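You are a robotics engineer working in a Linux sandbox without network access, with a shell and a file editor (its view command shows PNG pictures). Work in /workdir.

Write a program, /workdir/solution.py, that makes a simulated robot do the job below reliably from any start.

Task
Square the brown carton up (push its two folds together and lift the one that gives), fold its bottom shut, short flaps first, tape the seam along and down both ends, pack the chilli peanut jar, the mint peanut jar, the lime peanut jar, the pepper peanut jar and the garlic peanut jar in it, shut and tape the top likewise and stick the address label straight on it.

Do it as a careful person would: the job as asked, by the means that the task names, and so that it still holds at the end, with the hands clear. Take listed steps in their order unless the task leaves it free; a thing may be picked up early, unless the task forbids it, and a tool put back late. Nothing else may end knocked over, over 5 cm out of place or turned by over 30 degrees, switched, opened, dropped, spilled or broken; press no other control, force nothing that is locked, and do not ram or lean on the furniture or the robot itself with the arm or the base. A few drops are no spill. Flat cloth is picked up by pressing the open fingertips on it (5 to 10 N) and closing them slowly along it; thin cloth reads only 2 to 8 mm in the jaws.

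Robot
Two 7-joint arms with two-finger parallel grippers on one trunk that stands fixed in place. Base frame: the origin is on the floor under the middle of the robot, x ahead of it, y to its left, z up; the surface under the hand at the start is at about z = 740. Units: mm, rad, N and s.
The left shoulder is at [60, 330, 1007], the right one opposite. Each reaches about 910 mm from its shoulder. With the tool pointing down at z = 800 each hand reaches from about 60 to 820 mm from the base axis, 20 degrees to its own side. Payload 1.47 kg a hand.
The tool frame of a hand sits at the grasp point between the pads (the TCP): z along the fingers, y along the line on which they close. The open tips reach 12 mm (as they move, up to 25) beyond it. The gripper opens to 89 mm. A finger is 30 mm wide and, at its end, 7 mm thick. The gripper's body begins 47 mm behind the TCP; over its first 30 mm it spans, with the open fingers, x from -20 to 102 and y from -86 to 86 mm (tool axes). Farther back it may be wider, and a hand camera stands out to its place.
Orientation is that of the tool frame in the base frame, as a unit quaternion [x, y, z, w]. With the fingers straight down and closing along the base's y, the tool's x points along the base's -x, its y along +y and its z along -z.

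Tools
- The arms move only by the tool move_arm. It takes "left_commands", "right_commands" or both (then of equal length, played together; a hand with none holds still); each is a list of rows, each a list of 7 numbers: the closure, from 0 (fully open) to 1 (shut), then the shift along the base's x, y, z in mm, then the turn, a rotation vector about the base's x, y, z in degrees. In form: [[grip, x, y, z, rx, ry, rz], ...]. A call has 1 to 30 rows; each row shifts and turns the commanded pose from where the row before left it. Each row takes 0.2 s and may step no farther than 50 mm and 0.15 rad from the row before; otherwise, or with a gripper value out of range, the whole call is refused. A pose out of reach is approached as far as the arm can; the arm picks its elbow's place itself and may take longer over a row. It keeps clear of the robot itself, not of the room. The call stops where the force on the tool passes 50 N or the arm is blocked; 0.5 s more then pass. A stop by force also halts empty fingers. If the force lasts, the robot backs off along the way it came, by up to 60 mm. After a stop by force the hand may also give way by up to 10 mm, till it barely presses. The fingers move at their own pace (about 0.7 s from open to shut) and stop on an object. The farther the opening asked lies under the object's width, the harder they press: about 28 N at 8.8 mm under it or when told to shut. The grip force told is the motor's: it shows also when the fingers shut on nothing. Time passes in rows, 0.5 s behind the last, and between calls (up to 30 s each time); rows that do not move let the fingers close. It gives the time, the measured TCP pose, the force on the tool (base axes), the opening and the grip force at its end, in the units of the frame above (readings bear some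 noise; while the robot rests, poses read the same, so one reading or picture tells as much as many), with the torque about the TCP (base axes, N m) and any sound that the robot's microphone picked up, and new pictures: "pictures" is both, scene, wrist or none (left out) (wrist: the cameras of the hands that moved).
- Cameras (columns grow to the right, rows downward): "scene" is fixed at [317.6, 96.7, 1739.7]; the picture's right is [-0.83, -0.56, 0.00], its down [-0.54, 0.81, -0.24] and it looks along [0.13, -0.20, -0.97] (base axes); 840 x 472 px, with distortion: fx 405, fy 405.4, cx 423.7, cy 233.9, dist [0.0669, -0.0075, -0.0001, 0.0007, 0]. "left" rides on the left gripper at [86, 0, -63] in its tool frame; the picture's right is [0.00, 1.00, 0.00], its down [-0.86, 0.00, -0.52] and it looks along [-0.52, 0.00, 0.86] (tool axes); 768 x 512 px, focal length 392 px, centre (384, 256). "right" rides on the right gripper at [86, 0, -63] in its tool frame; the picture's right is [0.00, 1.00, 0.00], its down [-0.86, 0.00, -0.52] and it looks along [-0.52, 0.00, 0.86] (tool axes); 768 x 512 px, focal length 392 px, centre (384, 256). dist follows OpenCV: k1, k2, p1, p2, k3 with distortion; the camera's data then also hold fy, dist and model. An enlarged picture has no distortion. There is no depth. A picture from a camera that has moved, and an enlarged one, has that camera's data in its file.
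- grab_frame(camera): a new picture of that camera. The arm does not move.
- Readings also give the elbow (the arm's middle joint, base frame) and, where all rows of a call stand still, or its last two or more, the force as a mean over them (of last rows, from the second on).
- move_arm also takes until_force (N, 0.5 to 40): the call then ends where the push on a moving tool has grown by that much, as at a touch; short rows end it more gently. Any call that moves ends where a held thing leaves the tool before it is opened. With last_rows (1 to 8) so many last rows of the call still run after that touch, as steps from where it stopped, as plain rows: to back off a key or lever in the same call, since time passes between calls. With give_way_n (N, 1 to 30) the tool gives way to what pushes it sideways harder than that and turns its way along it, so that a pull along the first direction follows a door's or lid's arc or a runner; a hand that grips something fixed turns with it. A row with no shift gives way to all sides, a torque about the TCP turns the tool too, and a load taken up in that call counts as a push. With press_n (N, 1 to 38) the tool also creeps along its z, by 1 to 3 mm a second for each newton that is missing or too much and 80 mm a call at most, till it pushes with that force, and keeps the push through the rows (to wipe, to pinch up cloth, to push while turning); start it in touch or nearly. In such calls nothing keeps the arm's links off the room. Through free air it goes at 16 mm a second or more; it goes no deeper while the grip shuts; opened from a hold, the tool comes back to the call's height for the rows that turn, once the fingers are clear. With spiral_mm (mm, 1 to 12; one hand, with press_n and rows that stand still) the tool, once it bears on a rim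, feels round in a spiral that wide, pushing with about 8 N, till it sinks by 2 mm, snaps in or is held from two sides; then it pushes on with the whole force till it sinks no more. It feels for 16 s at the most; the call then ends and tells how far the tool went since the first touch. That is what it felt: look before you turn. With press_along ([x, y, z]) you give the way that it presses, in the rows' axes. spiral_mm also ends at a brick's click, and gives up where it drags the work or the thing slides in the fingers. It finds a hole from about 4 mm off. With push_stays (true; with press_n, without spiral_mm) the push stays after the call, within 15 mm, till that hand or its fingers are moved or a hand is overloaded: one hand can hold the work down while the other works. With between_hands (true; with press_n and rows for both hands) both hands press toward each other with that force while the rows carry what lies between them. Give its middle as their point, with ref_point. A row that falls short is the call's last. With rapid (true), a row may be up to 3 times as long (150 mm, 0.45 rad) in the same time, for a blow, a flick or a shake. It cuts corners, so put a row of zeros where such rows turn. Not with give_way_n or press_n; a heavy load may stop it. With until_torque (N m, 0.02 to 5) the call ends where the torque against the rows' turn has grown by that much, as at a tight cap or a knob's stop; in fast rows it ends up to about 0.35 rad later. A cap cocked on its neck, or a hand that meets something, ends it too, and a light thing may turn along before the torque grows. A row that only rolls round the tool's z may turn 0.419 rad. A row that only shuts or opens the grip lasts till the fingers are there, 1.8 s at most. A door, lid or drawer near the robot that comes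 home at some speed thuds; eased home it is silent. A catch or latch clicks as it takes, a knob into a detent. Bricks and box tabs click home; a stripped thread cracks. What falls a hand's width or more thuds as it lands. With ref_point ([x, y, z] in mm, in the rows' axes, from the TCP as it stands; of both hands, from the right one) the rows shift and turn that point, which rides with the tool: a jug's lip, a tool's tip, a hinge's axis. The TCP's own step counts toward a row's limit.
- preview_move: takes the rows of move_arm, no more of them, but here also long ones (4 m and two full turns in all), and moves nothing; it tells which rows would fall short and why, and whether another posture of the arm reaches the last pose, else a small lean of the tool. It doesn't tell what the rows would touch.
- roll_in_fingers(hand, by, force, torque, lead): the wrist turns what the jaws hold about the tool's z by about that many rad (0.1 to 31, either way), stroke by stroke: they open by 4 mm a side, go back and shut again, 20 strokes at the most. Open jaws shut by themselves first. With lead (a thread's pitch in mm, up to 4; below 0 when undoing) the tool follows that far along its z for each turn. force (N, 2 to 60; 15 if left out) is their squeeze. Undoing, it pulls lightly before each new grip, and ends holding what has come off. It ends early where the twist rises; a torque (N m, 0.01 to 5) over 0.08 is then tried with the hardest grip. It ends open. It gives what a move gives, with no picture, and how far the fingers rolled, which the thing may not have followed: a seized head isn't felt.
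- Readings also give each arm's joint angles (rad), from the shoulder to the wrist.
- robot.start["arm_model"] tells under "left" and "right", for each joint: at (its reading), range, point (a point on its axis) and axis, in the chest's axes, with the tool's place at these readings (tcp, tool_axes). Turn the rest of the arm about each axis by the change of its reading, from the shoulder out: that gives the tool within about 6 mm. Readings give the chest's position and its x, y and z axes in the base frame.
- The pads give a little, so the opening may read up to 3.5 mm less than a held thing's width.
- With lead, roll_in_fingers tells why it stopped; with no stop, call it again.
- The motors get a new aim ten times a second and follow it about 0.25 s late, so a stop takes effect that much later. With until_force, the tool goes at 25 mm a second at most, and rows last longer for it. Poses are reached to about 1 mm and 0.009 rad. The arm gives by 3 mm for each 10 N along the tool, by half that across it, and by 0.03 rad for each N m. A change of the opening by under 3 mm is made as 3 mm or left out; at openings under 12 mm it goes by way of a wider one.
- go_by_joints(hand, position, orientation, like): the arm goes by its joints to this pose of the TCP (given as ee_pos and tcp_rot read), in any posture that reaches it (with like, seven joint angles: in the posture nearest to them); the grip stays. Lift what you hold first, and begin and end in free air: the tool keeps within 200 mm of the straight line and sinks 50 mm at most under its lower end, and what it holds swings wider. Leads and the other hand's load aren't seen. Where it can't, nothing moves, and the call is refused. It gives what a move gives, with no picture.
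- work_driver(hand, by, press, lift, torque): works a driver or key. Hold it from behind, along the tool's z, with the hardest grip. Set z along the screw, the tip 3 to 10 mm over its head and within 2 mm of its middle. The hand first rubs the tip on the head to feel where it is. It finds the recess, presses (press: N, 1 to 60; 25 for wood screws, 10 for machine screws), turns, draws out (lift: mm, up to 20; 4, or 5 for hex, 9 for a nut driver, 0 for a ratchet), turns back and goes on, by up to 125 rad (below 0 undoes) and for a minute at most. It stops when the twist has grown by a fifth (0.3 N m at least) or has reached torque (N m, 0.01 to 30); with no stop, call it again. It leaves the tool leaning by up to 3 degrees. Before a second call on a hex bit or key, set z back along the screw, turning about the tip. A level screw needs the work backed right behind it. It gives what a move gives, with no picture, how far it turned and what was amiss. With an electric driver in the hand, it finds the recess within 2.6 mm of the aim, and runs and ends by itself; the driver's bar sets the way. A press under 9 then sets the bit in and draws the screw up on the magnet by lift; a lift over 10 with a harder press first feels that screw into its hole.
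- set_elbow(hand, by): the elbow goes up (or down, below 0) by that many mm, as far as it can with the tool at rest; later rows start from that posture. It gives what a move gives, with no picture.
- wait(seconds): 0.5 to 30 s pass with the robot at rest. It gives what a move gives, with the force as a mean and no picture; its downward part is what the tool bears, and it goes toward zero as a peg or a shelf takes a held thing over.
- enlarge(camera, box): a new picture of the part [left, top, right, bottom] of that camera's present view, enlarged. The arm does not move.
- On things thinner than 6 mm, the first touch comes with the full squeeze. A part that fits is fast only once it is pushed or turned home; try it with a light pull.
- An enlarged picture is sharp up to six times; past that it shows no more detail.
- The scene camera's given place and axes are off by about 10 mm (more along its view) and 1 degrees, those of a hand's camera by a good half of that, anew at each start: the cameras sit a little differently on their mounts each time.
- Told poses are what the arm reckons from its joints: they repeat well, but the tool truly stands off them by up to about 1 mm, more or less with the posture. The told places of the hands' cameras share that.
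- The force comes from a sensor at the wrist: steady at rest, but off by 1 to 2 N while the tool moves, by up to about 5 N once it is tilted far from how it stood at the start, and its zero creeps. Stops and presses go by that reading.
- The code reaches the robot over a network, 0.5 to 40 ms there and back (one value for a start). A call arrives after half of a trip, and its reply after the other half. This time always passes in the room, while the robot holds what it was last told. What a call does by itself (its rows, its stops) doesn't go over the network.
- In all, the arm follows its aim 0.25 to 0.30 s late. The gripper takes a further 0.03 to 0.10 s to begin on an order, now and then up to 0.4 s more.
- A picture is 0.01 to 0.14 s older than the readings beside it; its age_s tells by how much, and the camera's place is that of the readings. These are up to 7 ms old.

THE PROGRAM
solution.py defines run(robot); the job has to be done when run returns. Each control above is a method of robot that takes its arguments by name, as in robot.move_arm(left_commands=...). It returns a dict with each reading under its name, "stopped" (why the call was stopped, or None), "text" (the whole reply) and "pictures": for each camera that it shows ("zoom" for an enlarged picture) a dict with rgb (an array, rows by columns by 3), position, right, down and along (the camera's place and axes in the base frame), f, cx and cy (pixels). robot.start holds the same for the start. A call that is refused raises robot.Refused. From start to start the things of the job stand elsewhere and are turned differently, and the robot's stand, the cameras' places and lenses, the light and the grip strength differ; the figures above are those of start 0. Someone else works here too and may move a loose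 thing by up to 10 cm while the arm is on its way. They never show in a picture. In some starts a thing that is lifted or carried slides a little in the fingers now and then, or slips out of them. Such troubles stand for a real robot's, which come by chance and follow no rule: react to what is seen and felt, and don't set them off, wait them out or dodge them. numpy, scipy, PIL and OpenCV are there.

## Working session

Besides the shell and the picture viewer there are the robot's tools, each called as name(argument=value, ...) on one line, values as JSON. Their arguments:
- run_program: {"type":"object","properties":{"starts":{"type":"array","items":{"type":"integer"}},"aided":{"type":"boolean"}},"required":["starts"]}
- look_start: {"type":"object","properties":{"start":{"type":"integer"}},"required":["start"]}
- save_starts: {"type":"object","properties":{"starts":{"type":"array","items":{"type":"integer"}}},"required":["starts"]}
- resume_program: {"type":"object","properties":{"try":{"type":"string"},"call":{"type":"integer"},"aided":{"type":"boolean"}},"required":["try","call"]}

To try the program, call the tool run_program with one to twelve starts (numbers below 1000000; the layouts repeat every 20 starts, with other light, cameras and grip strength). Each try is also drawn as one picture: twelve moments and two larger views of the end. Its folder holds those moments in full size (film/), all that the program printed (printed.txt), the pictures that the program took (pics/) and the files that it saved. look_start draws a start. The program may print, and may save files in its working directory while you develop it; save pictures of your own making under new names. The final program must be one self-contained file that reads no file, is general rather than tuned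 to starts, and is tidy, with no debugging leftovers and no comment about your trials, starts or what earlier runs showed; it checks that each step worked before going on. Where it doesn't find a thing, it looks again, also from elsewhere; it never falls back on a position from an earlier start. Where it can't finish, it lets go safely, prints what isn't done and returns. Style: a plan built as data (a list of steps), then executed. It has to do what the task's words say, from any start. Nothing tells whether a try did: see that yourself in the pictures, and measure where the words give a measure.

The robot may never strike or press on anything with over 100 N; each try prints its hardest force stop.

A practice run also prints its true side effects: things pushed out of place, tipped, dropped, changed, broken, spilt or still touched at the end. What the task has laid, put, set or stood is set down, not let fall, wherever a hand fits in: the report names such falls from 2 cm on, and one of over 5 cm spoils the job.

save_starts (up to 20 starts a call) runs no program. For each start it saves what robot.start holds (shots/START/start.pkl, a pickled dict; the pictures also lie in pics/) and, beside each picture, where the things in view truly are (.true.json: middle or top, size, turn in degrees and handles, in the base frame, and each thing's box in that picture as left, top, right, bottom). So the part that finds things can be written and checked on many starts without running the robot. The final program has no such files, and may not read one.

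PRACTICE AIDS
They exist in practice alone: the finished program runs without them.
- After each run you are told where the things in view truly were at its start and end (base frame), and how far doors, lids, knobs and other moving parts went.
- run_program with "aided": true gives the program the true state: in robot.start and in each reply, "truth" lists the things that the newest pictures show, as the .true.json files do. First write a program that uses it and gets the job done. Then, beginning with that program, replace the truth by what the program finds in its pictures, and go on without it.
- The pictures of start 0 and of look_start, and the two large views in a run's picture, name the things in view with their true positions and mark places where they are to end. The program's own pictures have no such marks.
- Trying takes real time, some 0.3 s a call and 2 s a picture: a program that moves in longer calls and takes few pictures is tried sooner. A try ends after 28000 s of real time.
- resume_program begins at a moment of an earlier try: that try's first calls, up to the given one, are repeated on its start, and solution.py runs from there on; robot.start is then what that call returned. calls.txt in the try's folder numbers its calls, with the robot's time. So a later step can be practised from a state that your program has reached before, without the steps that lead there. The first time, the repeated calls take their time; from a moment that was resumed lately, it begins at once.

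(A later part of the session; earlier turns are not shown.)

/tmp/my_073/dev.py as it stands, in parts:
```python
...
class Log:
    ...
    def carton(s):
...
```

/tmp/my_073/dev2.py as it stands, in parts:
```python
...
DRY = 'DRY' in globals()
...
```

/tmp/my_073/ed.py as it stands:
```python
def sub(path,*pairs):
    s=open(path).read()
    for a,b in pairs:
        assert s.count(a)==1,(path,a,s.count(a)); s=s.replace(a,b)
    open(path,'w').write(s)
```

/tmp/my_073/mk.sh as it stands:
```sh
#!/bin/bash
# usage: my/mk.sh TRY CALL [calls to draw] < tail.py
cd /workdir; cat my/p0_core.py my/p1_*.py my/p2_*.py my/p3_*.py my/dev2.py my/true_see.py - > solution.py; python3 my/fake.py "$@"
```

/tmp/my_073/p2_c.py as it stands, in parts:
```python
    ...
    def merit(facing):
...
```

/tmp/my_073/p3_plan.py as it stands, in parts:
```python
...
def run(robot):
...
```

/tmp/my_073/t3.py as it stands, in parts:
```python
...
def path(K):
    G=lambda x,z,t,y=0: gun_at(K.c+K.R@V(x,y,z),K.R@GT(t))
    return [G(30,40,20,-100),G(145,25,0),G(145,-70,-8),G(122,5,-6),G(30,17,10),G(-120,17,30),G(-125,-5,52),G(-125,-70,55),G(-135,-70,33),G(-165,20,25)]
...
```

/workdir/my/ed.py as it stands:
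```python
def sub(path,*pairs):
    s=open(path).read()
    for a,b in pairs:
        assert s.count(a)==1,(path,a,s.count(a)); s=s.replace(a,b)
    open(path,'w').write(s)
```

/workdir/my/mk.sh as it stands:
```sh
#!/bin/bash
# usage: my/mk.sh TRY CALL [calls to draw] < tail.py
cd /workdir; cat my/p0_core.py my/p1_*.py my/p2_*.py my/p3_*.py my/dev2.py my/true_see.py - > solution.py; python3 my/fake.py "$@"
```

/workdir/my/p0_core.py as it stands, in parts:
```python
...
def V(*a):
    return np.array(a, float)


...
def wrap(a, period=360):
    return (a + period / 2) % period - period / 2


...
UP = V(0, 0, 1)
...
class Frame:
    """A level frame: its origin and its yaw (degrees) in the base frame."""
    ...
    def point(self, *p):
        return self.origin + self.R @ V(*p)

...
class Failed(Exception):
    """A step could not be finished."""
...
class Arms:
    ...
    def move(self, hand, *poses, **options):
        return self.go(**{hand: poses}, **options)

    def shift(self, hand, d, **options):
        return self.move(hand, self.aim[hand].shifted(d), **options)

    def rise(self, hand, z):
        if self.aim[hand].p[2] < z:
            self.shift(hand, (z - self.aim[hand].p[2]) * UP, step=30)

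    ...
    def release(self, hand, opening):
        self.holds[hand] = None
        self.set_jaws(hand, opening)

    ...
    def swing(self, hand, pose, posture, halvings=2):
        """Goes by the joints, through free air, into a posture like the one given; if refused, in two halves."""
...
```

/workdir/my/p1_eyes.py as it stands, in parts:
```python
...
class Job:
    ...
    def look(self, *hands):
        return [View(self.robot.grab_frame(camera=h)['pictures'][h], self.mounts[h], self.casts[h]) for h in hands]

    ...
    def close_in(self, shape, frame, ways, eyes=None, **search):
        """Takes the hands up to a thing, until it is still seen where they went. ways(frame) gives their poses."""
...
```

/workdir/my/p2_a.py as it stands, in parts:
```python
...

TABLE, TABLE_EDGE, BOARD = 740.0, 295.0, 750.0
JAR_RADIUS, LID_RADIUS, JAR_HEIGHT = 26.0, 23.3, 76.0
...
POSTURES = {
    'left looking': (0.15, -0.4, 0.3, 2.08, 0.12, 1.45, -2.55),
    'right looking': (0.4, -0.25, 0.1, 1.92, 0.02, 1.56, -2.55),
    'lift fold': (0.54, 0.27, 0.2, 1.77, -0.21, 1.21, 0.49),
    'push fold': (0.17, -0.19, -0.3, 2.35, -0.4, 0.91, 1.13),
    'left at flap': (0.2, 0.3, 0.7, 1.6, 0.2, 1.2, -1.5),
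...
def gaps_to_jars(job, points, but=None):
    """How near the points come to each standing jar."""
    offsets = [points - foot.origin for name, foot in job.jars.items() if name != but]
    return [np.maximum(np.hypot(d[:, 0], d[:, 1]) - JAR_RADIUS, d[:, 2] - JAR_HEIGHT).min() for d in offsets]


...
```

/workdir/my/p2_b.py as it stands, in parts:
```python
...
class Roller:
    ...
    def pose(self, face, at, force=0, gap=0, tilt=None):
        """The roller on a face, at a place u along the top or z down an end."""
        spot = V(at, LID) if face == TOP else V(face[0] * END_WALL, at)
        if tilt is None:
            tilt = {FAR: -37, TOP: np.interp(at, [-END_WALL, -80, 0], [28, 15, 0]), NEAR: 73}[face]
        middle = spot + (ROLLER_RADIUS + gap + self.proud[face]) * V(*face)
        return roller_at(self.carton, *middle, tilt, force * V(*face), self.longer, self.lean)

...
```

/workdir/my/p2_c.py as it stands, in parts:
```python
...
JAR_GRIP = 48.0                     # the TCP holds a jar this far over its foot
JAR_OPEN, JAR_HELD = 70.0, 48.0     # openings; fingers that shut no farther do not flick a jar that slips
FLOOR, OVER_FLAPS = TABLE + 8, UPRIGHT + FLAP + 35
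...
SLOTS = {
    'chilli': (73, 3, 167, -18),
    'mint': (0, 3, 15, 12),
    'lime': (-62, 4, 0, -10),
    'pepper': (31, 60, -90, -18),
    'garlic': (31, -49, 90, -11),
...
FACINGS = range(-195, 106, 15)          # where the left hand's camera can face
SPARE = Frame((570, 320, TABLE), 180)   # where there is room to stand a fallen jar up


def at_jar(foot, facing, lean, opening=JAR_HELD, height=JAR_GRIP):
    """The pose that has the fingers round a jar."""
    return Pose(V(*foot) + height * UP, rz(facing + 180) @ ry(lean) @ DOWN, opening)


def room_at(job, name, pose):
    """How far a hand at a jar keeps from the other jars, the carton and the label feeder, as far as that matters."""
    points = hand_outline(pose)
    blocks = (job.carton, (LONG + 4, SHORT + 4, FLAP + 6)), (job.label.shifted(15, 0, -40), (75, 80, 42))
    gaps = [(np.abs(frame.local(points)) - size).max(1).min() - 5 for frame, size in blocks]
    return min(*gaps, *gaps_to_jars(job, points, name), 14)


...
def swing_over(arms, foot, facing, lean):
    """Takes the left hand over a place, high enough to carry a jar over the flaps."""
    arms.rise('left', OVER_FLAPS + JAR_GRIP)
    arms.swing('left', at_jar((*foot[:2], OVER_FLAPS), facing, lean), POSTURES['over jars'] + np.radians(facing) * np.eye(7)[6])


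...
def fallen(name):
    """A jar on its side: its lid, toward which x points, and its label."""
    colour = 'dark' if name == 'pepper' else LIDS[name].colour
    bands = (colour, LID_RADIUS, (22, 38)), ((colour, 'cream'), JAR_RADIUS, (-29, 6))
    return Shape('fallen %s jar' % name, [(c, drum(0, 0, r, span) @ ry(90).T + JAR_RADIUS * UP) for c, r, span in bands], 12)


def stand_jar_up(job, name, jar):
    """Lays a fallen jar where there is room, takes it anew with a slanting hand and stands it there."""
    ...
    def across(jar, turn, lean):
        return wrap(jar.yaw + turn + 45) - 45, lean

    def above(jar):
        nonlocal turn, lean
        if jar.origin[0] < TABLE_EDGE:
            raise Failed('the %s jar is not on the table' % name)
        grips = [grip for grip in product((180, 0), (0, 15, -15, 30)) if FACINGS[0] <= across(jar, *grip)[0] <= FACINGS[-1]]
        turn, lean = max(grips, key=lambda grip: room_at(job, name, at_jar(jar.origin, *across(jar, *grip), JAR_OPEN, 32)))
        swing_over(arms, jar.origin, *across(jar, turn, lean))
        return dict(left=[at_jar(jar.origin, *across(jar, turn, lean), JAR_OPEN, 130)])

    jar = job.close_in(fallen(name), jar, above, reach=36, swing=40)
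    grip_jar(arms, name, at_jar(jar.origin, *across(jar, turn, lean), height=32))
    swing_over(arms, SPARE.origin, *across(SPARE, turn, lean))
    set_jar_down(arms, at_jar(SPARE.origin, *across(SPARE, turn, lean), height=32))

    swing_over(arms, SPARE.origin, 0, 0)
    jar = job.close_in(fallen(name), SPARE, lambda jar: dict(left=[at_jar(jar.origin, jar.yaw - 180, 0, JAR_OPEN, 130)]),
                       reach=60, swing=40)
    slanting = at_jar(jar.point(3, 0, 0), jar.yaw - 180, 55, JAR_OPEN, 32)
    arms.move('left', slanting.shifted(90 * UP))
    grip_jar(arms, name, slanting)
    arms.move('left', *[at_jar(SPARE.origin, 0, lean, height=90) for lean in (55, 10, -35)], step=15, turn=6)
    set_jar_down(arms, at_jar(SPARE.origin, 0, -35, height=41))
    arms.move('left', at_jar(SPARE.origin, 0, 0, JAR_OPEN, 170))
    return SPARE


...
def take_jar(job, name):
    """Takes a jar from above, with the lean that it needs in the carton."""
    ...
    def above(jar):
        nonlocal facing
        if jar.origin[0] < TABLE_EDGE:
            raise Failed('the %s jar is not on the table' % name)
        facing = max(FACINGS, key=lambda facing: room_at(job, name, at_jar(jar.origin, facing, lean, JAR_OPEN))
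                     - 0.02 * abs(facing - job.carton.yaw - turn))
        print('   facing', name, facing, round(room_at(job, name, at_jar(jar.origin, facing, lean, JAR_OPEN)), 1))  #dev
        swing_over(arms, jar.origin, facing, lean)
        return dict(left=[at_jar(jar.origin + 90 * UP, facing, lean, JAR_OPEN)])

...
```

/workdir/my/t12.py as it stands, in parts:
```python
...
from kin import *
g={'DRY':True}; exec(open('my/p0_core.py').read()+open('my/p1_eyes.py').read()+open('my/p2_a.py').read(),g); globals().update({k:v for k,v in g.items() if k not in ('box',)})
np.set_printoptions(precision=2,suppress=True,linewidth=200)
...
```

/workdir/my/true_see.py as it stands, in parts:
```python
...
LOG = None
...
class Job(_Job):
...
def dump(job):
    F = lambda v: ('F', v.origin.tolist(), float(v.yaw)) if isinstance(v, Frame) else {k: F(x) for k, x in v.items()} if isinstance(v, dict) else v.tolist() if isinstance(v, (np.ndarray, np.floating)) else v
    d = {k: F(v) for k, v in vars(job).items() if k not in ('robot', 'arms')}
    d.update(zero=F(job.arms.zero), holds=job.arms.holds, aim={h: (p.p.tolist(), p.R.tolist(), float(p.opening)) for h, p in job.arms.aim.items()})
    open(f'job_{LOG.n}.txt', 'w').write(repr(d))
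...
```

View /workdir/my/a.png

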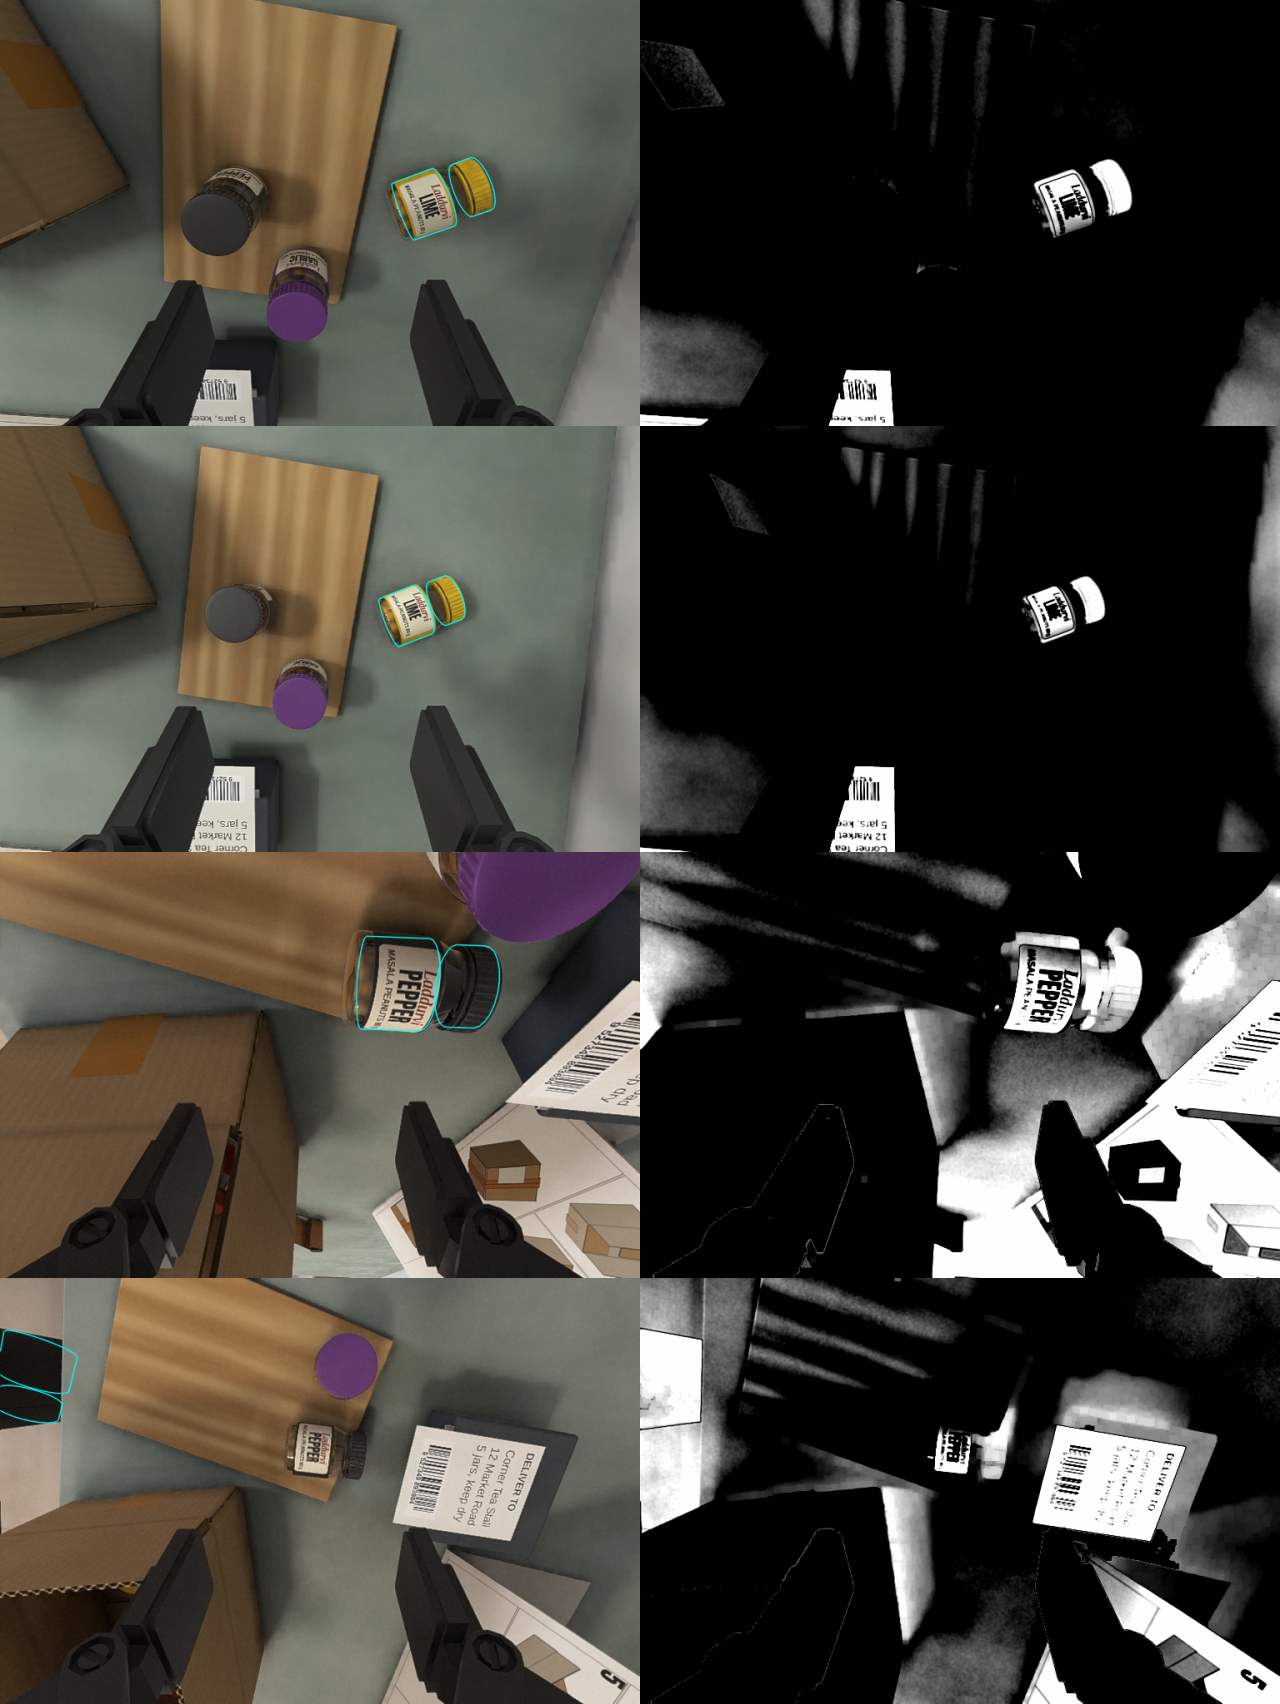

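```bash
cd /workdir; grep "== 10" runs/073_start{42,45,33,9}/log.txt | cut -c1-90; cat > my/topple.py <<'E'
def topple(job, name, x, y, facing):
    arms = job.arms; lean = SLOTS[name][3]
    take_jar(job, name)
    swing_over(arms, (x, y, 0), facing, lean)
    arms.move('left', at_jar((x, y, BOARD), facing, lean + 58, height=130), at_jar((x, y, BOARD), facing, lean + 58, height=48), step=20)
    arms.release('left', 80); arms.shift('left', 120 * UP); arms.move('left', at_jar((x, y, BOARD), facing, 0, 70, height=200))
def shoot(job):
    for y in (120, 350):
        swing_over(job.arms, V(490, y - 60, 0), 90, 20)
        v, = job.look('left')
        if not DRY: pickle.dump(dict(views=[(cv2.imencode('.png', v.rgb)[1], v.f, v.middle, v.place, v.axes)], casts=[job.casts['left']], shape=('a', [], 1), guess=None, found=None, true=None, y=y, truth={n: LOG.truth[n] for n in LOG.seen}), open(f'lying_{LOG.n}.pkl', 'wb'))
def data(robot, state, places):
    job = Job(robot, state=state)
    for k, (name, *place) in enumerate(places):
        topple(job, name, *place); del job.jars[name]
        if k in (0, 2, 4): shoot(job)
E
cat > my/top.sh <<'E'
#!/bin/bash
cd /workdir; d=$(ls -d runs/$1* | head -1); n=$(grep "== 10" $d/log.txt | sed 's/.*packing //; s/ t .*//'); echo call $n
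(cat my/topple.py; printf 'def run(robot):\n    %s(robot, %s, %s)\n' $2 "$(cat $d/job_$n.txt)" "$3") | my/mk.sh $(basename $d) $n | cut -c1-220
E
chmod +x my/top.sh; my/top.sh 073_start45 data "[('pepper',400,320,30),('chilli',560,400,-30),('lime',630,290,10),('garlic',520,150,60),('mint',400,110,-20)]"
```

```text
runs/073_start42/log.txt:== 10 make room for packing 191 t 371 [-0.01, 0.26, 0.77, 1.69, 0
runs/073_start45/log.txt:== 10 make room for packing 197 t 376 [0.01, 0.26, 0.76, 1.68, 0.
runs/073_start33/log.txt:== 10 make room for packing 209 t 402 [-0.02, 0.28, 0.79, 1.68, 0
runs/073_start9/log.txt:== 10 make room for packing 211 t 395 [0.01, 0.27, 0.75, 1.68, 0.1
call 197
call 12: left limit 0.07 j4 row 10; left self -15.22 row 11
call 13: left limit 0.09 j4 row 0; left self -15.06 row 0
call 14: left limit 0.07 j4 row 0; left self -9.43 row 0
call 30 swing left: wall -2
call 31: left wall -30.0 link 5 row 7
call 32: left wall -30.0 link 5 row 0
call 33: left wall -30.0 link 5 row 0
call 34: left wall -26.0 link 4 row 3
call 35: left wall -19.0 link 4 row 0
call 36 swing left: wall -18
call 45 swing left: wall 13
call 46: left jump -0.76 row 7
call 49: left jump -0.7 row 0
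call 80: left jump -1.38 row 6; left limit 0.07 j6 row 12
call 81: left limit 0.07 j6 row 0
call 83: left jump -0.72 row 3; left UNREACHABLE -127.29 row 8 [400. 110. 950.] q[ 1.5 -0.1 -0.8  2.1  2.9 -0.9 -2.6]
call 84: left UNREACHABLE -127.26 row 2 [ 400.  110. 1018.] q[ 1.5 -0.1 -0.8  2.   2.9 -1.1 -2.6]
call 85 swing left: line -75
dry ok 88 calls 136 s {'left': array([-0.2, -0.1,  0.5,  2. , -0.3,  1.3,  1.9]), 'right': array([-0.2, -0.3,  0. ,  2.2,  0.1,  1.1, -0.5])}
```

```bash
cd /workdir; python3 - <<'E'
import sys; sys.path.insert(0,'my')
from ed import sub
sub('my/p2_c.py',
('''    """Takes the left hand over a place, high enough to carry a jar over the flaps."""
    arms.rise('left', OVER_FLAPS + JAR_GRIP)
    arms.swing('left', at_jar((*foot[:2], OVER_FLAPS), facing, lean), POSTURES['over jars'] + np.radians(facing) * np.eye(7)[6])
''','''    """Takes the left hand over a place, high enough to carry a jar over the flaps; near the wall the elbow is drawn in."""
    if foot[0] < TABLE_EDGE or foot[1] > SIDE_WALL - 90:
        raise Failed('the hand has no room over the jar')
    posture = POSTURES['over jars'] + V(0, 0, np.interp(foot[1], (200, 320), (0, -0.5)), 0, 0, 0, np.radians(facing))
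    arms.rise('left', OVER_FLAPS + JAR_GRIP)
    arms.swing('left', at_jar((*foot[:2], OVER_FLAPS), facing, lean), posture)
'''),
('''        nonlocal turn, lean
        if jar.origin[0] < TABLE_EDGE:
            raise Failed('the %s jar is not on the table' % name)
''','''        nonlocal turn, lean
'''),
('''        nonlocal facing
        if jar.origin[0] < TABLE_EDGE:
            raise Failed('the %s jar is not on the table' % name)
''','''        nonlocal facing
'''))
sub('my/p2_a.py',('TABLE, TABLE_EDGE, BOARD = 740.0, 295.0, 750.0','TABLE, BOARD = 740.0, 750.0\nTABLE_EDGE, SIDE_WALL = 295.0, 495.0'))
E
cat >> my/topple.py <<'E'
def drystand(robot, state, places):
    job = Job(robot, state=state)
    for x, y, yaw in places:
        sys.stdout.write(f'--- {x} {y} {yaw}\n')
        swing_over(job.arms, V(490, 60 if y < 240 else 290, 0), 90, 20)
        job.jars['lime'] = stand_jar_up(job, 'lime', Frame((x, y, 745), yaw)); take_jar(job, 'lime'); swing_over(job.arms, job.carton.origin, -70, -10)
import sys
E
my/top.sh 073_start45 drystand "[(400,320,30),(560,400,-30),(640,290,100),(340,150,200),(330,390,-100),(660,200,-50)]";  my/top.sh 073_start45 data "[('pepper',440,300,30),('chilli',560,370,-60),('lime',630,290,10),('garlic',540,150,20),('mint',470,110,-20)]"
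```

```text
call 197
--- 400 320 30
call 2 swing left: sink 14
call 31: left wall 11.0 link 3 row 15
call 48 swing left: pair 13
--- 560 400 -30
call 49 swing left: pair 13
call 50 swing left: wall -14
call 51: left wall -14.0 link 4 row 0
call 54: left wall -14.0 link 4 row 0
call 55: left wall -13.0 link 4 row 0
call 56: left wall -13.0 link 4 row 0
call 57: left wall -14.0 link 4 row 1
call 58 swing left: wall -14
call 59: left limit 0.0 j7 row 0; left wall -23.0 link 3 row 14
call 61: left wall -29.0 link 3 row 12
call 62: left wall -29.0 link 3 row 0
call 63: left wall -28.0 link 3 row 0
call 64: left wall -12.0 link 3 row 0; left limit 0.01 j7 row 5
call 65 swing left: wall 11
call 73: left wall 11.0 link 3 row 15
call 90 swing left: pair 13
--- 640 290 100
call 91 swing left: pair 13
call 115: left wall 11.0 link 3 row 15
call 132 swing left: pair 13
--- 340 150 200
call 133 swing left: pair 13
call 157: left wall 11.0 link 3 row 15
call 174 swing left: pair 13
--- 330 390 -100
call 175 swing left: pair 13
call 176 swing left: wall -16
call 177: left wall -16.0 link 7 row 0
call 180: left wall -16.0 link 7 row 0
call 181: left wall -16.0 link 7 row 0
call 182: left wall -16.0 link 7 row 0
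call 183: left wall -16.0 link 7 row 0
call 184 swing left: wall -16
call 199: left wall 11.0 link 3 row 15
call 216 swing left: pair 13
--- 660 200 -50
call 217 swing left: pair 13
call 222: left feeder -1.0 link 8 row 9
call 223: left feeder -10.0 link 8 row 0
call 224: left feeder -10.0 link 8 row 0
call 225: left feeder -10.0 link 8 row 0
call 226 swing left: wall 11
call 227: left limit 0.0 j7 row 0; left wall -23.0 link 3 row 14
call 229: left wall -29.0 link 3 row 12
call 230: left wall -29.0 link 3 row 0
call 231: left wall -28.0 link 3 row 0
call 232: left wall -12.0 link 3 row 0; left limit 0.01 j7 row 5
call 233 swing left: wall 11
call 241: left wall 11.0 link 3 row 15
call 258 swing left: pair 13
dry ok 258 calls 447 s {'left': array([ 0.7,  0.7,  0.5,  0.9, -0.3,  1.7, -0.2]), 'right': array([-0.2, -0.3,  0. ,  2.2,  0.1,  1.1, -0.5])}
call 197
call 31: left wall -59.0 link 5 row 7
call 32: left wall -59.0 link 5 row 0
call 33: left wall -59.0 link 5 row 0
call 34: left wall -35.0 link 5 row 0
call 35: left wall 11.0 link 4 row 0
call 36 swing left: wall 11
call 46: left jump -1.05 row 7
call 49: left jump -0.98 row 0
call 80: left limit 0.0 j6 row 11
call 81: left limit 0.0 j6 row 0
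call 82: left limit 0.07 j6 row 0
dry ok 88 calls 136 s {'left': array([ 0.2, -0.1,  0.1,  2. , -0.3,  1.3,  1.9]), 'right': array([-0.2, -0.3,  0. ,  2.2,  0.1,  1.1, -0.5])}
```

```bash
cd /workdir; python3 - <<'E'
import sys; sys.path.insert(0,'my')
from ed import sub
sub('my/p2_c.py',
("foot[1] > SIDE_WALL - 90","foot[1] > SIDE_WALL - 105"),
("np.interp(foot[1], (200, 320), (0, -0.5))","np.interp(foot[1], (200, 390), (0, -0.9))"),
("SPARE = Frame((570, 320, TABLE), 180)","SPARE = Frame((570, 305, TABLE), 195)"),
("the carton and the label feeder, as far","the carton, the label feeder and the wall, as far"),
("return min(*gaps, *gaps_to_jars(job, points, name), 14)","return min(*gaps, *gaps_to_jars(job, points, name), SIDE_WALL - 10 - points[:, 1].max(), 14)"),
("return wrap(jar.yaw + turn + 45) - 45, lean","return wrap(jar.yaw + turn), lean"),
("if FACINGS[0] <= across(jar, *grip)[0] <= FACINGS[-1]]","if -150 <= across(jar, *grip)[0] <= FACINGS[-1]]"),
('''    swing_over(arms, SPARE.origin, 0, 0)
    jar = job.close_in(fallen(name), SPARE, lambda jar: dict(left=[at_jar(jar.origin, jar.yaw - 180, 0, JAR_OPEN, 130)]),
                       reach=60, swing=40)
    slanting = at_jar(jar.point(3, 0, 0), jar.yaw - 180, 55, JAR_OPEN, 32)
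''','''    facing = SPARE.yaw - 180
    swing_over(arms, SPARE.origin, facing, 0)
    jar = job.close_in(fallen(name), SPARE, lambda jar: dict(left=[at_jar(jar.origin, facing, 0, JAR_OPEN, 130)]), reach=60, swing=40)
    slanting = at_jar(jar.point(3, 0, 0), jar.yaw - 180, 55, JAR_OPEN, 32)
'''),
("at_jar(SPARE.origin, 0, lean, height=90)","at_jar(SPARE.origin, facing, lean, height=90)"),
("at_jar(SPARE.origin, 0, -35, height=41)","at_jar(SPARE.origin, facing, -35, height=41)"),
("at_jar(SPARE.origin, 0, 0, JAR_OPEN, 170)","at_jar(SPARE.origin, facing, 0, JAR_OPEN, 170)"))
E
my/top.sh 073_start45 drystand "[(400,320,30),(560,385,-30),(640,290,100),(340,150,200),(330,385,-100),(620,200,-50),(450,380,90)]" | grep -v "pair 13";  my/top.sh 073_start45 data "[('pepper',440,300,30),('chilli',580,380,20),('lime',640,290,-10),('garlic',540,150,20),('mint',490,110,10)]"
```

```text
call 197
--- 400 320 30
call 2 swing left: sink 13
call 3 swing left: wall 13
call 8 swing left: wall 13
call 27: left jump -0.74 row 4
call 28: left limit 0.05 j7 row 18
call 29: left limit 0.05 j7 row 0
call 30: left limit 0.06 j7 row 0
call 31: left jump -0.76 row 6
--- 560 385 -30
call 50 swing left: wall 0
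call 51: left wall 1.0 link 4 row 0
call 54: left wall 6.0 link 4 row 0
call 56: left wall 11.0 link 4 row 2
call 57: left wall 0.0 link 4 row 7
call 58 swing left: wall 0
call 69: left jump -0.74 row 4
call 70: left limit 0.05 j7 row 18
call 71: left limit 0.05 j7 row 0
call 72: left limit 0.06 j7 row 0
call 73: left jump -0.76 row 6
--- 640 290 100
call 111: left jump -0.74 row 4
call 112: left limit 0.05 j7 row 18
call 113: left limit 0.05 j7 row 0
call 114: left limit 0.06 j7 row 0
call 115: left jump -0.76 row 6
--- 340 150 200
call 153: left jump -0.74 row 4
call 154: left limit 0.05 j7 row 18
call 155: left limit 0.05 j7 row 0
call 156: left limit 0.06 j7 row 0
call 157: left jump -0.76 row 6
--- 330 385 -100
call 176 swing left: wall -108
call 177: left wall -109.0 link 3 row 0
call 180: left wall -92.0 link 3 row 0
call 181: left wall -19.0 link 3 row 0
call 182: left wall -44.0 link 3 row 2
call 183: left wall -110.0 link 3 row 5
call 184 swing left: wall -109
call 195: left jump -0.74 row 4
call 196: left limit 0.05 j7 row 18
call 197: left limit 0.05 j7 row 0
call 198: left limit 0.06 j7 row 0
call 199: left jump -0.76 row 6
--- 620 200 -50
call 237: left jump -0.74 row 4
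call 238: left limit 0.05 j7 row 18
call 239: left limit 0.05 j7 row 0
call 240: left limit 0.06 j7 row 0
call 241: left jump -0.76 row 6
--- 450 380 90
call 260 swing left: wall -5
call 261: left wall -5.0 link 4 row 0
call 264: left wall -1.0 link 4 row 0
call 266: left wall 9.0 link 4 row 2
call 267: left wall -5.0 link 4 row 5
call 268 swing left: wall -5
call 279: left jump -0.74 row 4
call 280: left limit 0.05 j7 row 18
call 281: left limit 0.05 j7 row 0
call 282: left limit 0.06 j7 row 0
call 283: left jump -0.76 row 6
dry ok 300 calls 520 s {'left': array([ 0.7,  0.7,  0.5,  0.9, -0.3,  1.7, -0.2]), 'right': array([-0.2, -0.3,  0. ,  2.2,  0.1,  1.1, -0.5])}
call 197
call 30 swing left: wall -14
call 31: left wall -4.0 link 4 row 0; left jump -0.89 row 7
call 34: left jump -0.61 row 0
call 36 swing left: wall 13
call 46: left wall -64.0 link 3 row 12
call 47: left wall -64.0 link 3 row 0
call 48: left wall -53.0 link 3 row 0
dry ok 88 calls 136 s {'left': array([ 0.2, -0.1,  0. ,  2. , -0.3,  1.3,  1.9]), 'right': array([-0.2, -0.3,  0. ,  2.2,  0.1,  1.1, -0.5])}
```

```bash
cd /workdir; python3 - <<'E'
import sys; sys.path.insert(0,'my')
from ed import sub
sub('my/p2_c.py',
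("foot[1] > SIDE_WALL - 105","foot[1] > SIDE_WALL - 115"),
("np.interp(foot[1], (200, 390), (0, -0.9))","np.interp(foot[1], (200, 320), (0, -0.5))"),
("SPARE = Frame((570, 305, TABLE), 195)","SPARE = Frame((550, 305, TABLE), 15)"))
E
my/top.sh 073_start45 drystand "[(400,320,30),(560,378,-30),(640,290,100),(340,150,200),(330,378,-100),(620,200,-50),(450,378,90),(650,378,20),(330,270,20)]" | grep -v "pair 13";  my/top.sh 073_start45 data "[('pepper',440,300,30),('chilli',560,350,20),('lime',630,280,-150),('garlic',540,150,20),('mint',490,110,10)]"
```

```text
call 197
--- 400 320 30
call 2 swing left: sink 14
call 27: left stretched 0.59 row 6 [553. 306. 862.]; left wall 9.0 link 4 row 6
call 28: left stretched 0.61 row 0 [553. 306. 857.]; left wall 9.0 link 4 row 0
call 29: left stretched 0.64 row 0 [553. 306. 772.]; left wall 11.0 link 4 row 0
call 30: left stretched 0.64 row 0 [553. 306. 779.]; left wall 11.0 link 4 row 0
call 31: left stretched 0.68 row 0 [552. 306. 805.]; left wall 11.0 link 4 row 0; left jump -0.66 row 18
call 37: left jump -0.87 row 0
--- 560 378 -30
call 50 swing left: wall 4
call 51: left wall 4.0 link 4 row 0
call 54: left wall 4.0 link 4 row 0
call 55: left wall 5.0 link 4 row 0
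call 56: left wall 5.0 link 4 row 0
call 57: left wall 4.0 link 4 row 2
call 58 swing left: wall 4
call 69: left stretched 0.59 row 6 [553. 306. 862.]; left wall 9.0 link 4 row 6
call 70: left stretched 0.61 row 0 [553. 306. 857.]; left wall 9.0 link 4 row 0
call 71: left stretched 0.64 row 0 [553. 306. 772.]; left wall 11.0 link 4 row 0
call 72: left stretched 0.64 row 0 [553. 306. 779.]; left wall 11.0 link 4 row 0
call 73: left stretched 0.68 row 0 [552. 306. 805.]; left wall 11.0 link 4 row 0; left jump -0.66 row 18
call 79: left jump -0.87 row 0
--- 640 290 100
call 111: left stretched 0.59 row 6 [553. 306. 862.]; left wall 9.0 link 4 row 6
call 112: left stretched 0.61 row 0 [553. 306. 857.]; left wall 9.0 link 4 row 0
call 113: left stretched 0.64 row 0 [553. 306. 772.]; left wall 11.0 link 4 row 0
call 114: left stretched 0.64 row 0 [553. 306. 779.]; left wall 11.0 link 4 row 0
call 115: left stretched 0.68 row 0 [552. 306. 805.]; left wall 11.0 link 4 row 0; left jump -0.66 row 18
call 121: left jump -0.87 row 0
--- 340 150 200
call 153: left stretched 0.59 row 6 [553. 306. 862.]; left wall 9.0 link 4 row 6
call 154: left stretched 0.61 row 0 [553. 306. 857.]; left wall 9.0 link 4 row 0
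call 155: left stretched 0.64 row 0 [553. 306. 772.]; left wall 11.0 link 4 row 0
call 156: left stretched 0.64 row 0 [553. 306. 779.]; left wall 11.0 link 4 row 0
call 157: left stretched 0.68 row 0 [552. 306. 805.]; left wall 11.0 link 4 row 0; left jump -0.66 row 18
call 163: left jump -0.87 row 0
--- 330 378 -100
call 176 swing left: wall -18
call 177: left wall -18.0 link 3 row 0
call 180: left wall 1.0 link 3 row 0
call 183: left wall -16.0 link 3 row 6
call 184 swing left: wall -16
call 195: left stretched 0.59 row 6 [553. 306. 862.]; left wall 9.0 link 4 row 6
call 196: left stretched 0.61 row 0 [553. 306. 857.]; left wall 9.0 link 4 row 0
call 197: left stretched 0.64 row 0 [553. 306. 772.]; left wall 11.0 link 4 row 0
call 198: left stretched 0.64 row 0 [553. 306. 779.]; left wall 11.0 link 4 row 0
call 199: left stretched 0.68 row 0 [552. 306. 805.]; left wall 11.0 link 4 row 0; left jump -0.66 row 18
call 205: left jump -0.87 row 0
--- 620 200 -50
call 237: left stretched 0.59 row 6 [553. 306. 862.]; left wall 9.0 link 4 row 6
call 238: left stretched 0.61 row 0 [553. 306. 857.]; left wall 9.0 link 4 row 0
call 239: left stretched 0.64 row 0 [553. 306. 772.]; left wall 11.0 link 4 row 0
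call 240: left stretched 0.64 row 0 [553. 306. 779.]; left wall 11.0 link 4 row 0
call 241: left stretched 0.68 row 0 [552. 306. 805.]; left wall 11.0 link 4 row 0; left jump -0.66 row 18
call 247: left jump -0.87 row 0
--- 450 378 90
call 260 swing left: wall 5
call 261: left wall 5.0 link 4 row 0
call 264: left wall 5.0 link 4 row 0
call 265: left wall 7.0 link 4 row 0
call 266: left wall 6.0 link 4 row 2
call 267: left wall 5.0 link 4 row 1
call 268 swing left: wall 5
call 279: left stretched 0.59 row 6 [553. 306. 862.]; left wall 9.0 link 4 row 6
call 280: left stretched 0.61 row 0 [553. 306. 857.]; left wall 9.0 link 4 row 0
call 281: left stretched 0.64 row 0 [553. 306. 772.]; left wall 11.0 link 4 row 0
call 282: left stretched 0.64 row 0 [553. 306. 779.]; left wall 11.0 link 4 row 0
call 283: left stretched 0.68 row 0 [552. 306. 805.]; left wall 11.0 link 4 row 0; left jump -0.66 row 18
call 289: left jump -0.87 row 0
--- 650 378 20
call 302 swing left: wall 3
call 303: left wall 3.0 link 4 row 0
call 306: left wall 4.0 link 4 row 0
call 307: left wall 4.0 link 4 row 0
call 308: left wall 4.0 link 4 row 0
call 309: left wall 3.0 link 4 row 6
call 310 swing left: wall 3
call 321: left stretched 0.59 row 6 [553. 306. 862.]; left wall 9.0 link 4 row 6
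call 322: left stretched 0.61 row 0 [553. 306. 857.]; left wall 9.0 link 4 row 0
call 323: left stretched 0.64 row 0 [553. 306. 772.]; left wall 11.0 link 4 row 0
call 324: left stretched 0.64 row 0 [553. 306. 779.]; left wall 11.0 link 4 row 0
call 325: left stretched 0.68 row 0 [552. 306. 805.]; left wall 11.0 link 4 row 0; left jump -0.66 row 18
call 331: left jump -0.87 row 0
--- 330 270 20
call 344 swing left: wall -21
call 345: left wall -121.0 link 3 row 4; left limit 0.03 j4 row 3; left jump -0.83 row 4
call 348: left limit 0.04 j4 row 7; left wall -118.0 link 3 row 0
call 349: left wall -21.0 link 3 row 0
call 350: left wall -47.0 link 3 row 2; left limit 0.09 j4 row 2
call 351: left limit 0.04 j4 row 1; left wall -140.0 link 3 row 6
call 352 swing left: wall -139
call 363: left stretched 0.59 row 6 [553. 306. 862.]; left wall 9.0 link 4 row 6
call 364: left stretched 0.61 row 0 [553. 306. 857.]; left wall 9.0 link 4 row 0
call 365: left stretched 0.64 row 0 [553. 306. 772.]; left wall 11.0 link 4 row 0
call 366: left stretched 0.64 row 0 [553. 306. 779.]; left wall 11.0 link 4 row 0
call 367: left stretched 0.68 row 0 [552. 306. 805.]; left wall 11.0 link 4 row 0; left jump -0.66 row 18
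call 373: left jump -0.87 row 0
dry ok 384 calls 667 s {'left': array([ 0.7,  0.7,  0.5,  0.9, -0.3,  1.7, -0.2]), 'right': array([-0.2, -0.3,  0. ,  2.2,  0.1,  1.1, -0.5])}
call 197
call 30 swing left: wall 5
call 31: left jump -0.77 row 7
call 34: left jump -0.62 row 0
call 46: left stretched 0.45 row 12 [630. 280. 798.]; left UNREACHABLE -124.1 row 8 [630. 280. 864.] q[-0.   1.1 -0.2  0.5  0.5  2.2 -2.6]; left wall -4.0 link 4 row 12; left jump -0.69 row 7
call 47: left UNREACHABLE -80.96 row 0 [630. 280. 798.] q[-0.1  1.3 -0.   0.5  0.4  2.1 -2.6]; left stretched 0.45 row 0 [630. 280. 798.]; left wall -4.0 link 4 row 0
call 48: left UNREACHABLE -51.67 row 2 [630. 280. 918.] q[-0.2  1.3  0.7  0.4 -0.1  2.1 -2.4]; left jump -0.69 row 0; left stretched 0.42 row 2 [630. 280. 918.]; left wall -12.0 link 4 row 1
call 49: left UNREACHABLE -18.61 row 0 [630. 280. 923.] q[-0.1  1.2  0.1  0.4  0.3  2.2 -2.5]; left jump -0.63 row 0; left stretched 0.42 row 0 [630. 280. 923.]; left wall 6.0 link 4 row 0
dry ok 88 calls 136 s {'left': array([ 0.2, -0.1,  0.1,  2. , -0.3,  1.3,  1.9]), 'right': array([-0.2, -0.3,  0. ,  2.2,  0.1,  1.1, -0.5])}
```

```bash
cd /workdir; python3 - <<'E'
import sys; sys.path.insert(0,'my')
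from ed import sub
sub('my/p2_c.py',
("SPARE = Frame((550, 305, TABLE), 15)","SPARE = Frame((490, 305, TABLE), 10)"),
("jar.yaw - 180, 55, JAR_OPEN, 32)","jar.yaw - 180, 62, JAR_OPEN, 32)"),
("for lean in (55, 10, -35)]","for lean in (62, 17, -28)]"),
("facing, -35, height=41)","facing, -28, height=41)"),
('''        turn, lean = max(grips, key=lambda grip: room_at(job, name, at_jar(jar.origin, *across(jar, *grip), JAR_OPEN, 32)))
''','''        turn, lean = max(grips, key=lambda grip: merit(at_jar(jar.origin, *across(jar, *grip), JAR_OPEN, 32)))
'''),
('''    def above(jar):
        nonlocal turn, lean
''','''    def merit(pose):
        return min(room_at(job, name, pose), np.linalg.norm(pose.p - WRIST * pose.R[:, 2] - LEFT_SHOULDER) - 300)

    def above(jar):
        nonlocal turn, lean
'''),
('''

def at_jar(''','''LEFT_SHOULDER, WRIST = V(60, 330, 1007), 255.0     # the wrist lies this far behind the TCP


def at_jar('''))
E
my/top.sh 073_start45 drystand "[(400,320,30),(330,378,-100),(330,270,20),(330,300,170)]" | grep -v "pair 13";  my/top.sh 073_start45 data "[('pepper',440,300,30),('chilli',560,350,20),('lime',630,280,-10),('garlic',540,150,20),('mint',490,110,10)]"
```

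```text
call 197
--- 400 320 30
call 2 swing left: sink 14
call 17: left limit 0.08 j7 row 12
call 19: left limit 0.07 j7 row 13
call 20: left limit 0.07 j7 row 0
call 21: left limit 0.08 j7 row 2
call 22: left limit 0.09 j7 row 0
call 27: left limit 0.05 j7 row 4
call 28: left limit 0.05 j7 row 15
call 29: left limit 0.05 j7 row 0
call 30: left limit 0.05 j7 row 0
call 31: left limit 0.04 j7 row 5; left jump -0.64 row 18
call 37: left jump -0.74 row 0
--- 330 378 -100
call 50 swing left: wall -32
call 51: left wall -30.0 link 4 row 0
call 54: left wall -21.0 link 4 row 0
call 55: left wall -5.0 link 4 row 0
call 56: left wall -10.0 link 4 row 2
call 57: left wall -32.0 link 4 row 7
call 58 swing left: wall -32
call 69: left limit 0.05 j7 row 4
call 70: left limit 0.05 j7 row 15
call 71: left limit 0.05 j7 row 0
call 72: left limit 0.05 j7 row 0
call 73: left limit 0.04 j7 row 5; left jump -0.64 row 18
call 79: left jump -0.74 row 0
--- 330 270 20
call 111: left limit 0.05 j7 row 4
call 112: left limit 0.05 j7 row 15
call 113: left limit 0.05 j7 row 0
call 114: left limit 0.05 j7 row 0
call 115: left limit 0.04 j7 row 5; left jump -0.64 row 18
call 121: left jump -0.74 row 0
--- 330 300 170
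call 153: left limit 0.05 j7 row 4
call 154: left limit 0.05 j7 row 15
call 155: left limit 0.05 j7 row 0
call 156: left limit 0.05 j7 row 0
call 157: left limit 0.04 j7 row 5; left jump -0.64 row 18
call 163: left jump -0.74 row 0
dry ok 174 calls 300 s {'left': array([ 0.7,  0.7,  0.5,  0.9, -0.3,  1.7, -0.2]), 'right': array([-0.2, -0.3,  0. ,  2.2,  0.1,  1.1, -0.5])}
call 197
call 30 swing left: wall 5
call 31: left jump -0.77 row 7
call 34: left jump -0.62 row 0
call 46: left wall -39.0 link 3 row 12
call 47: left wall -39.0 link 3 row 0
call 48: left wall -29.0 link 3 row 0
dry ok 88 calls 136 s {'left': array([ 0.2, -0.1,  0.1,  2. , -0.3,  1.3,  1.9]), 'right': array([-0.2, -0.3,  0. ,  2.2,  0.1,  1.1, -0.5])}
```

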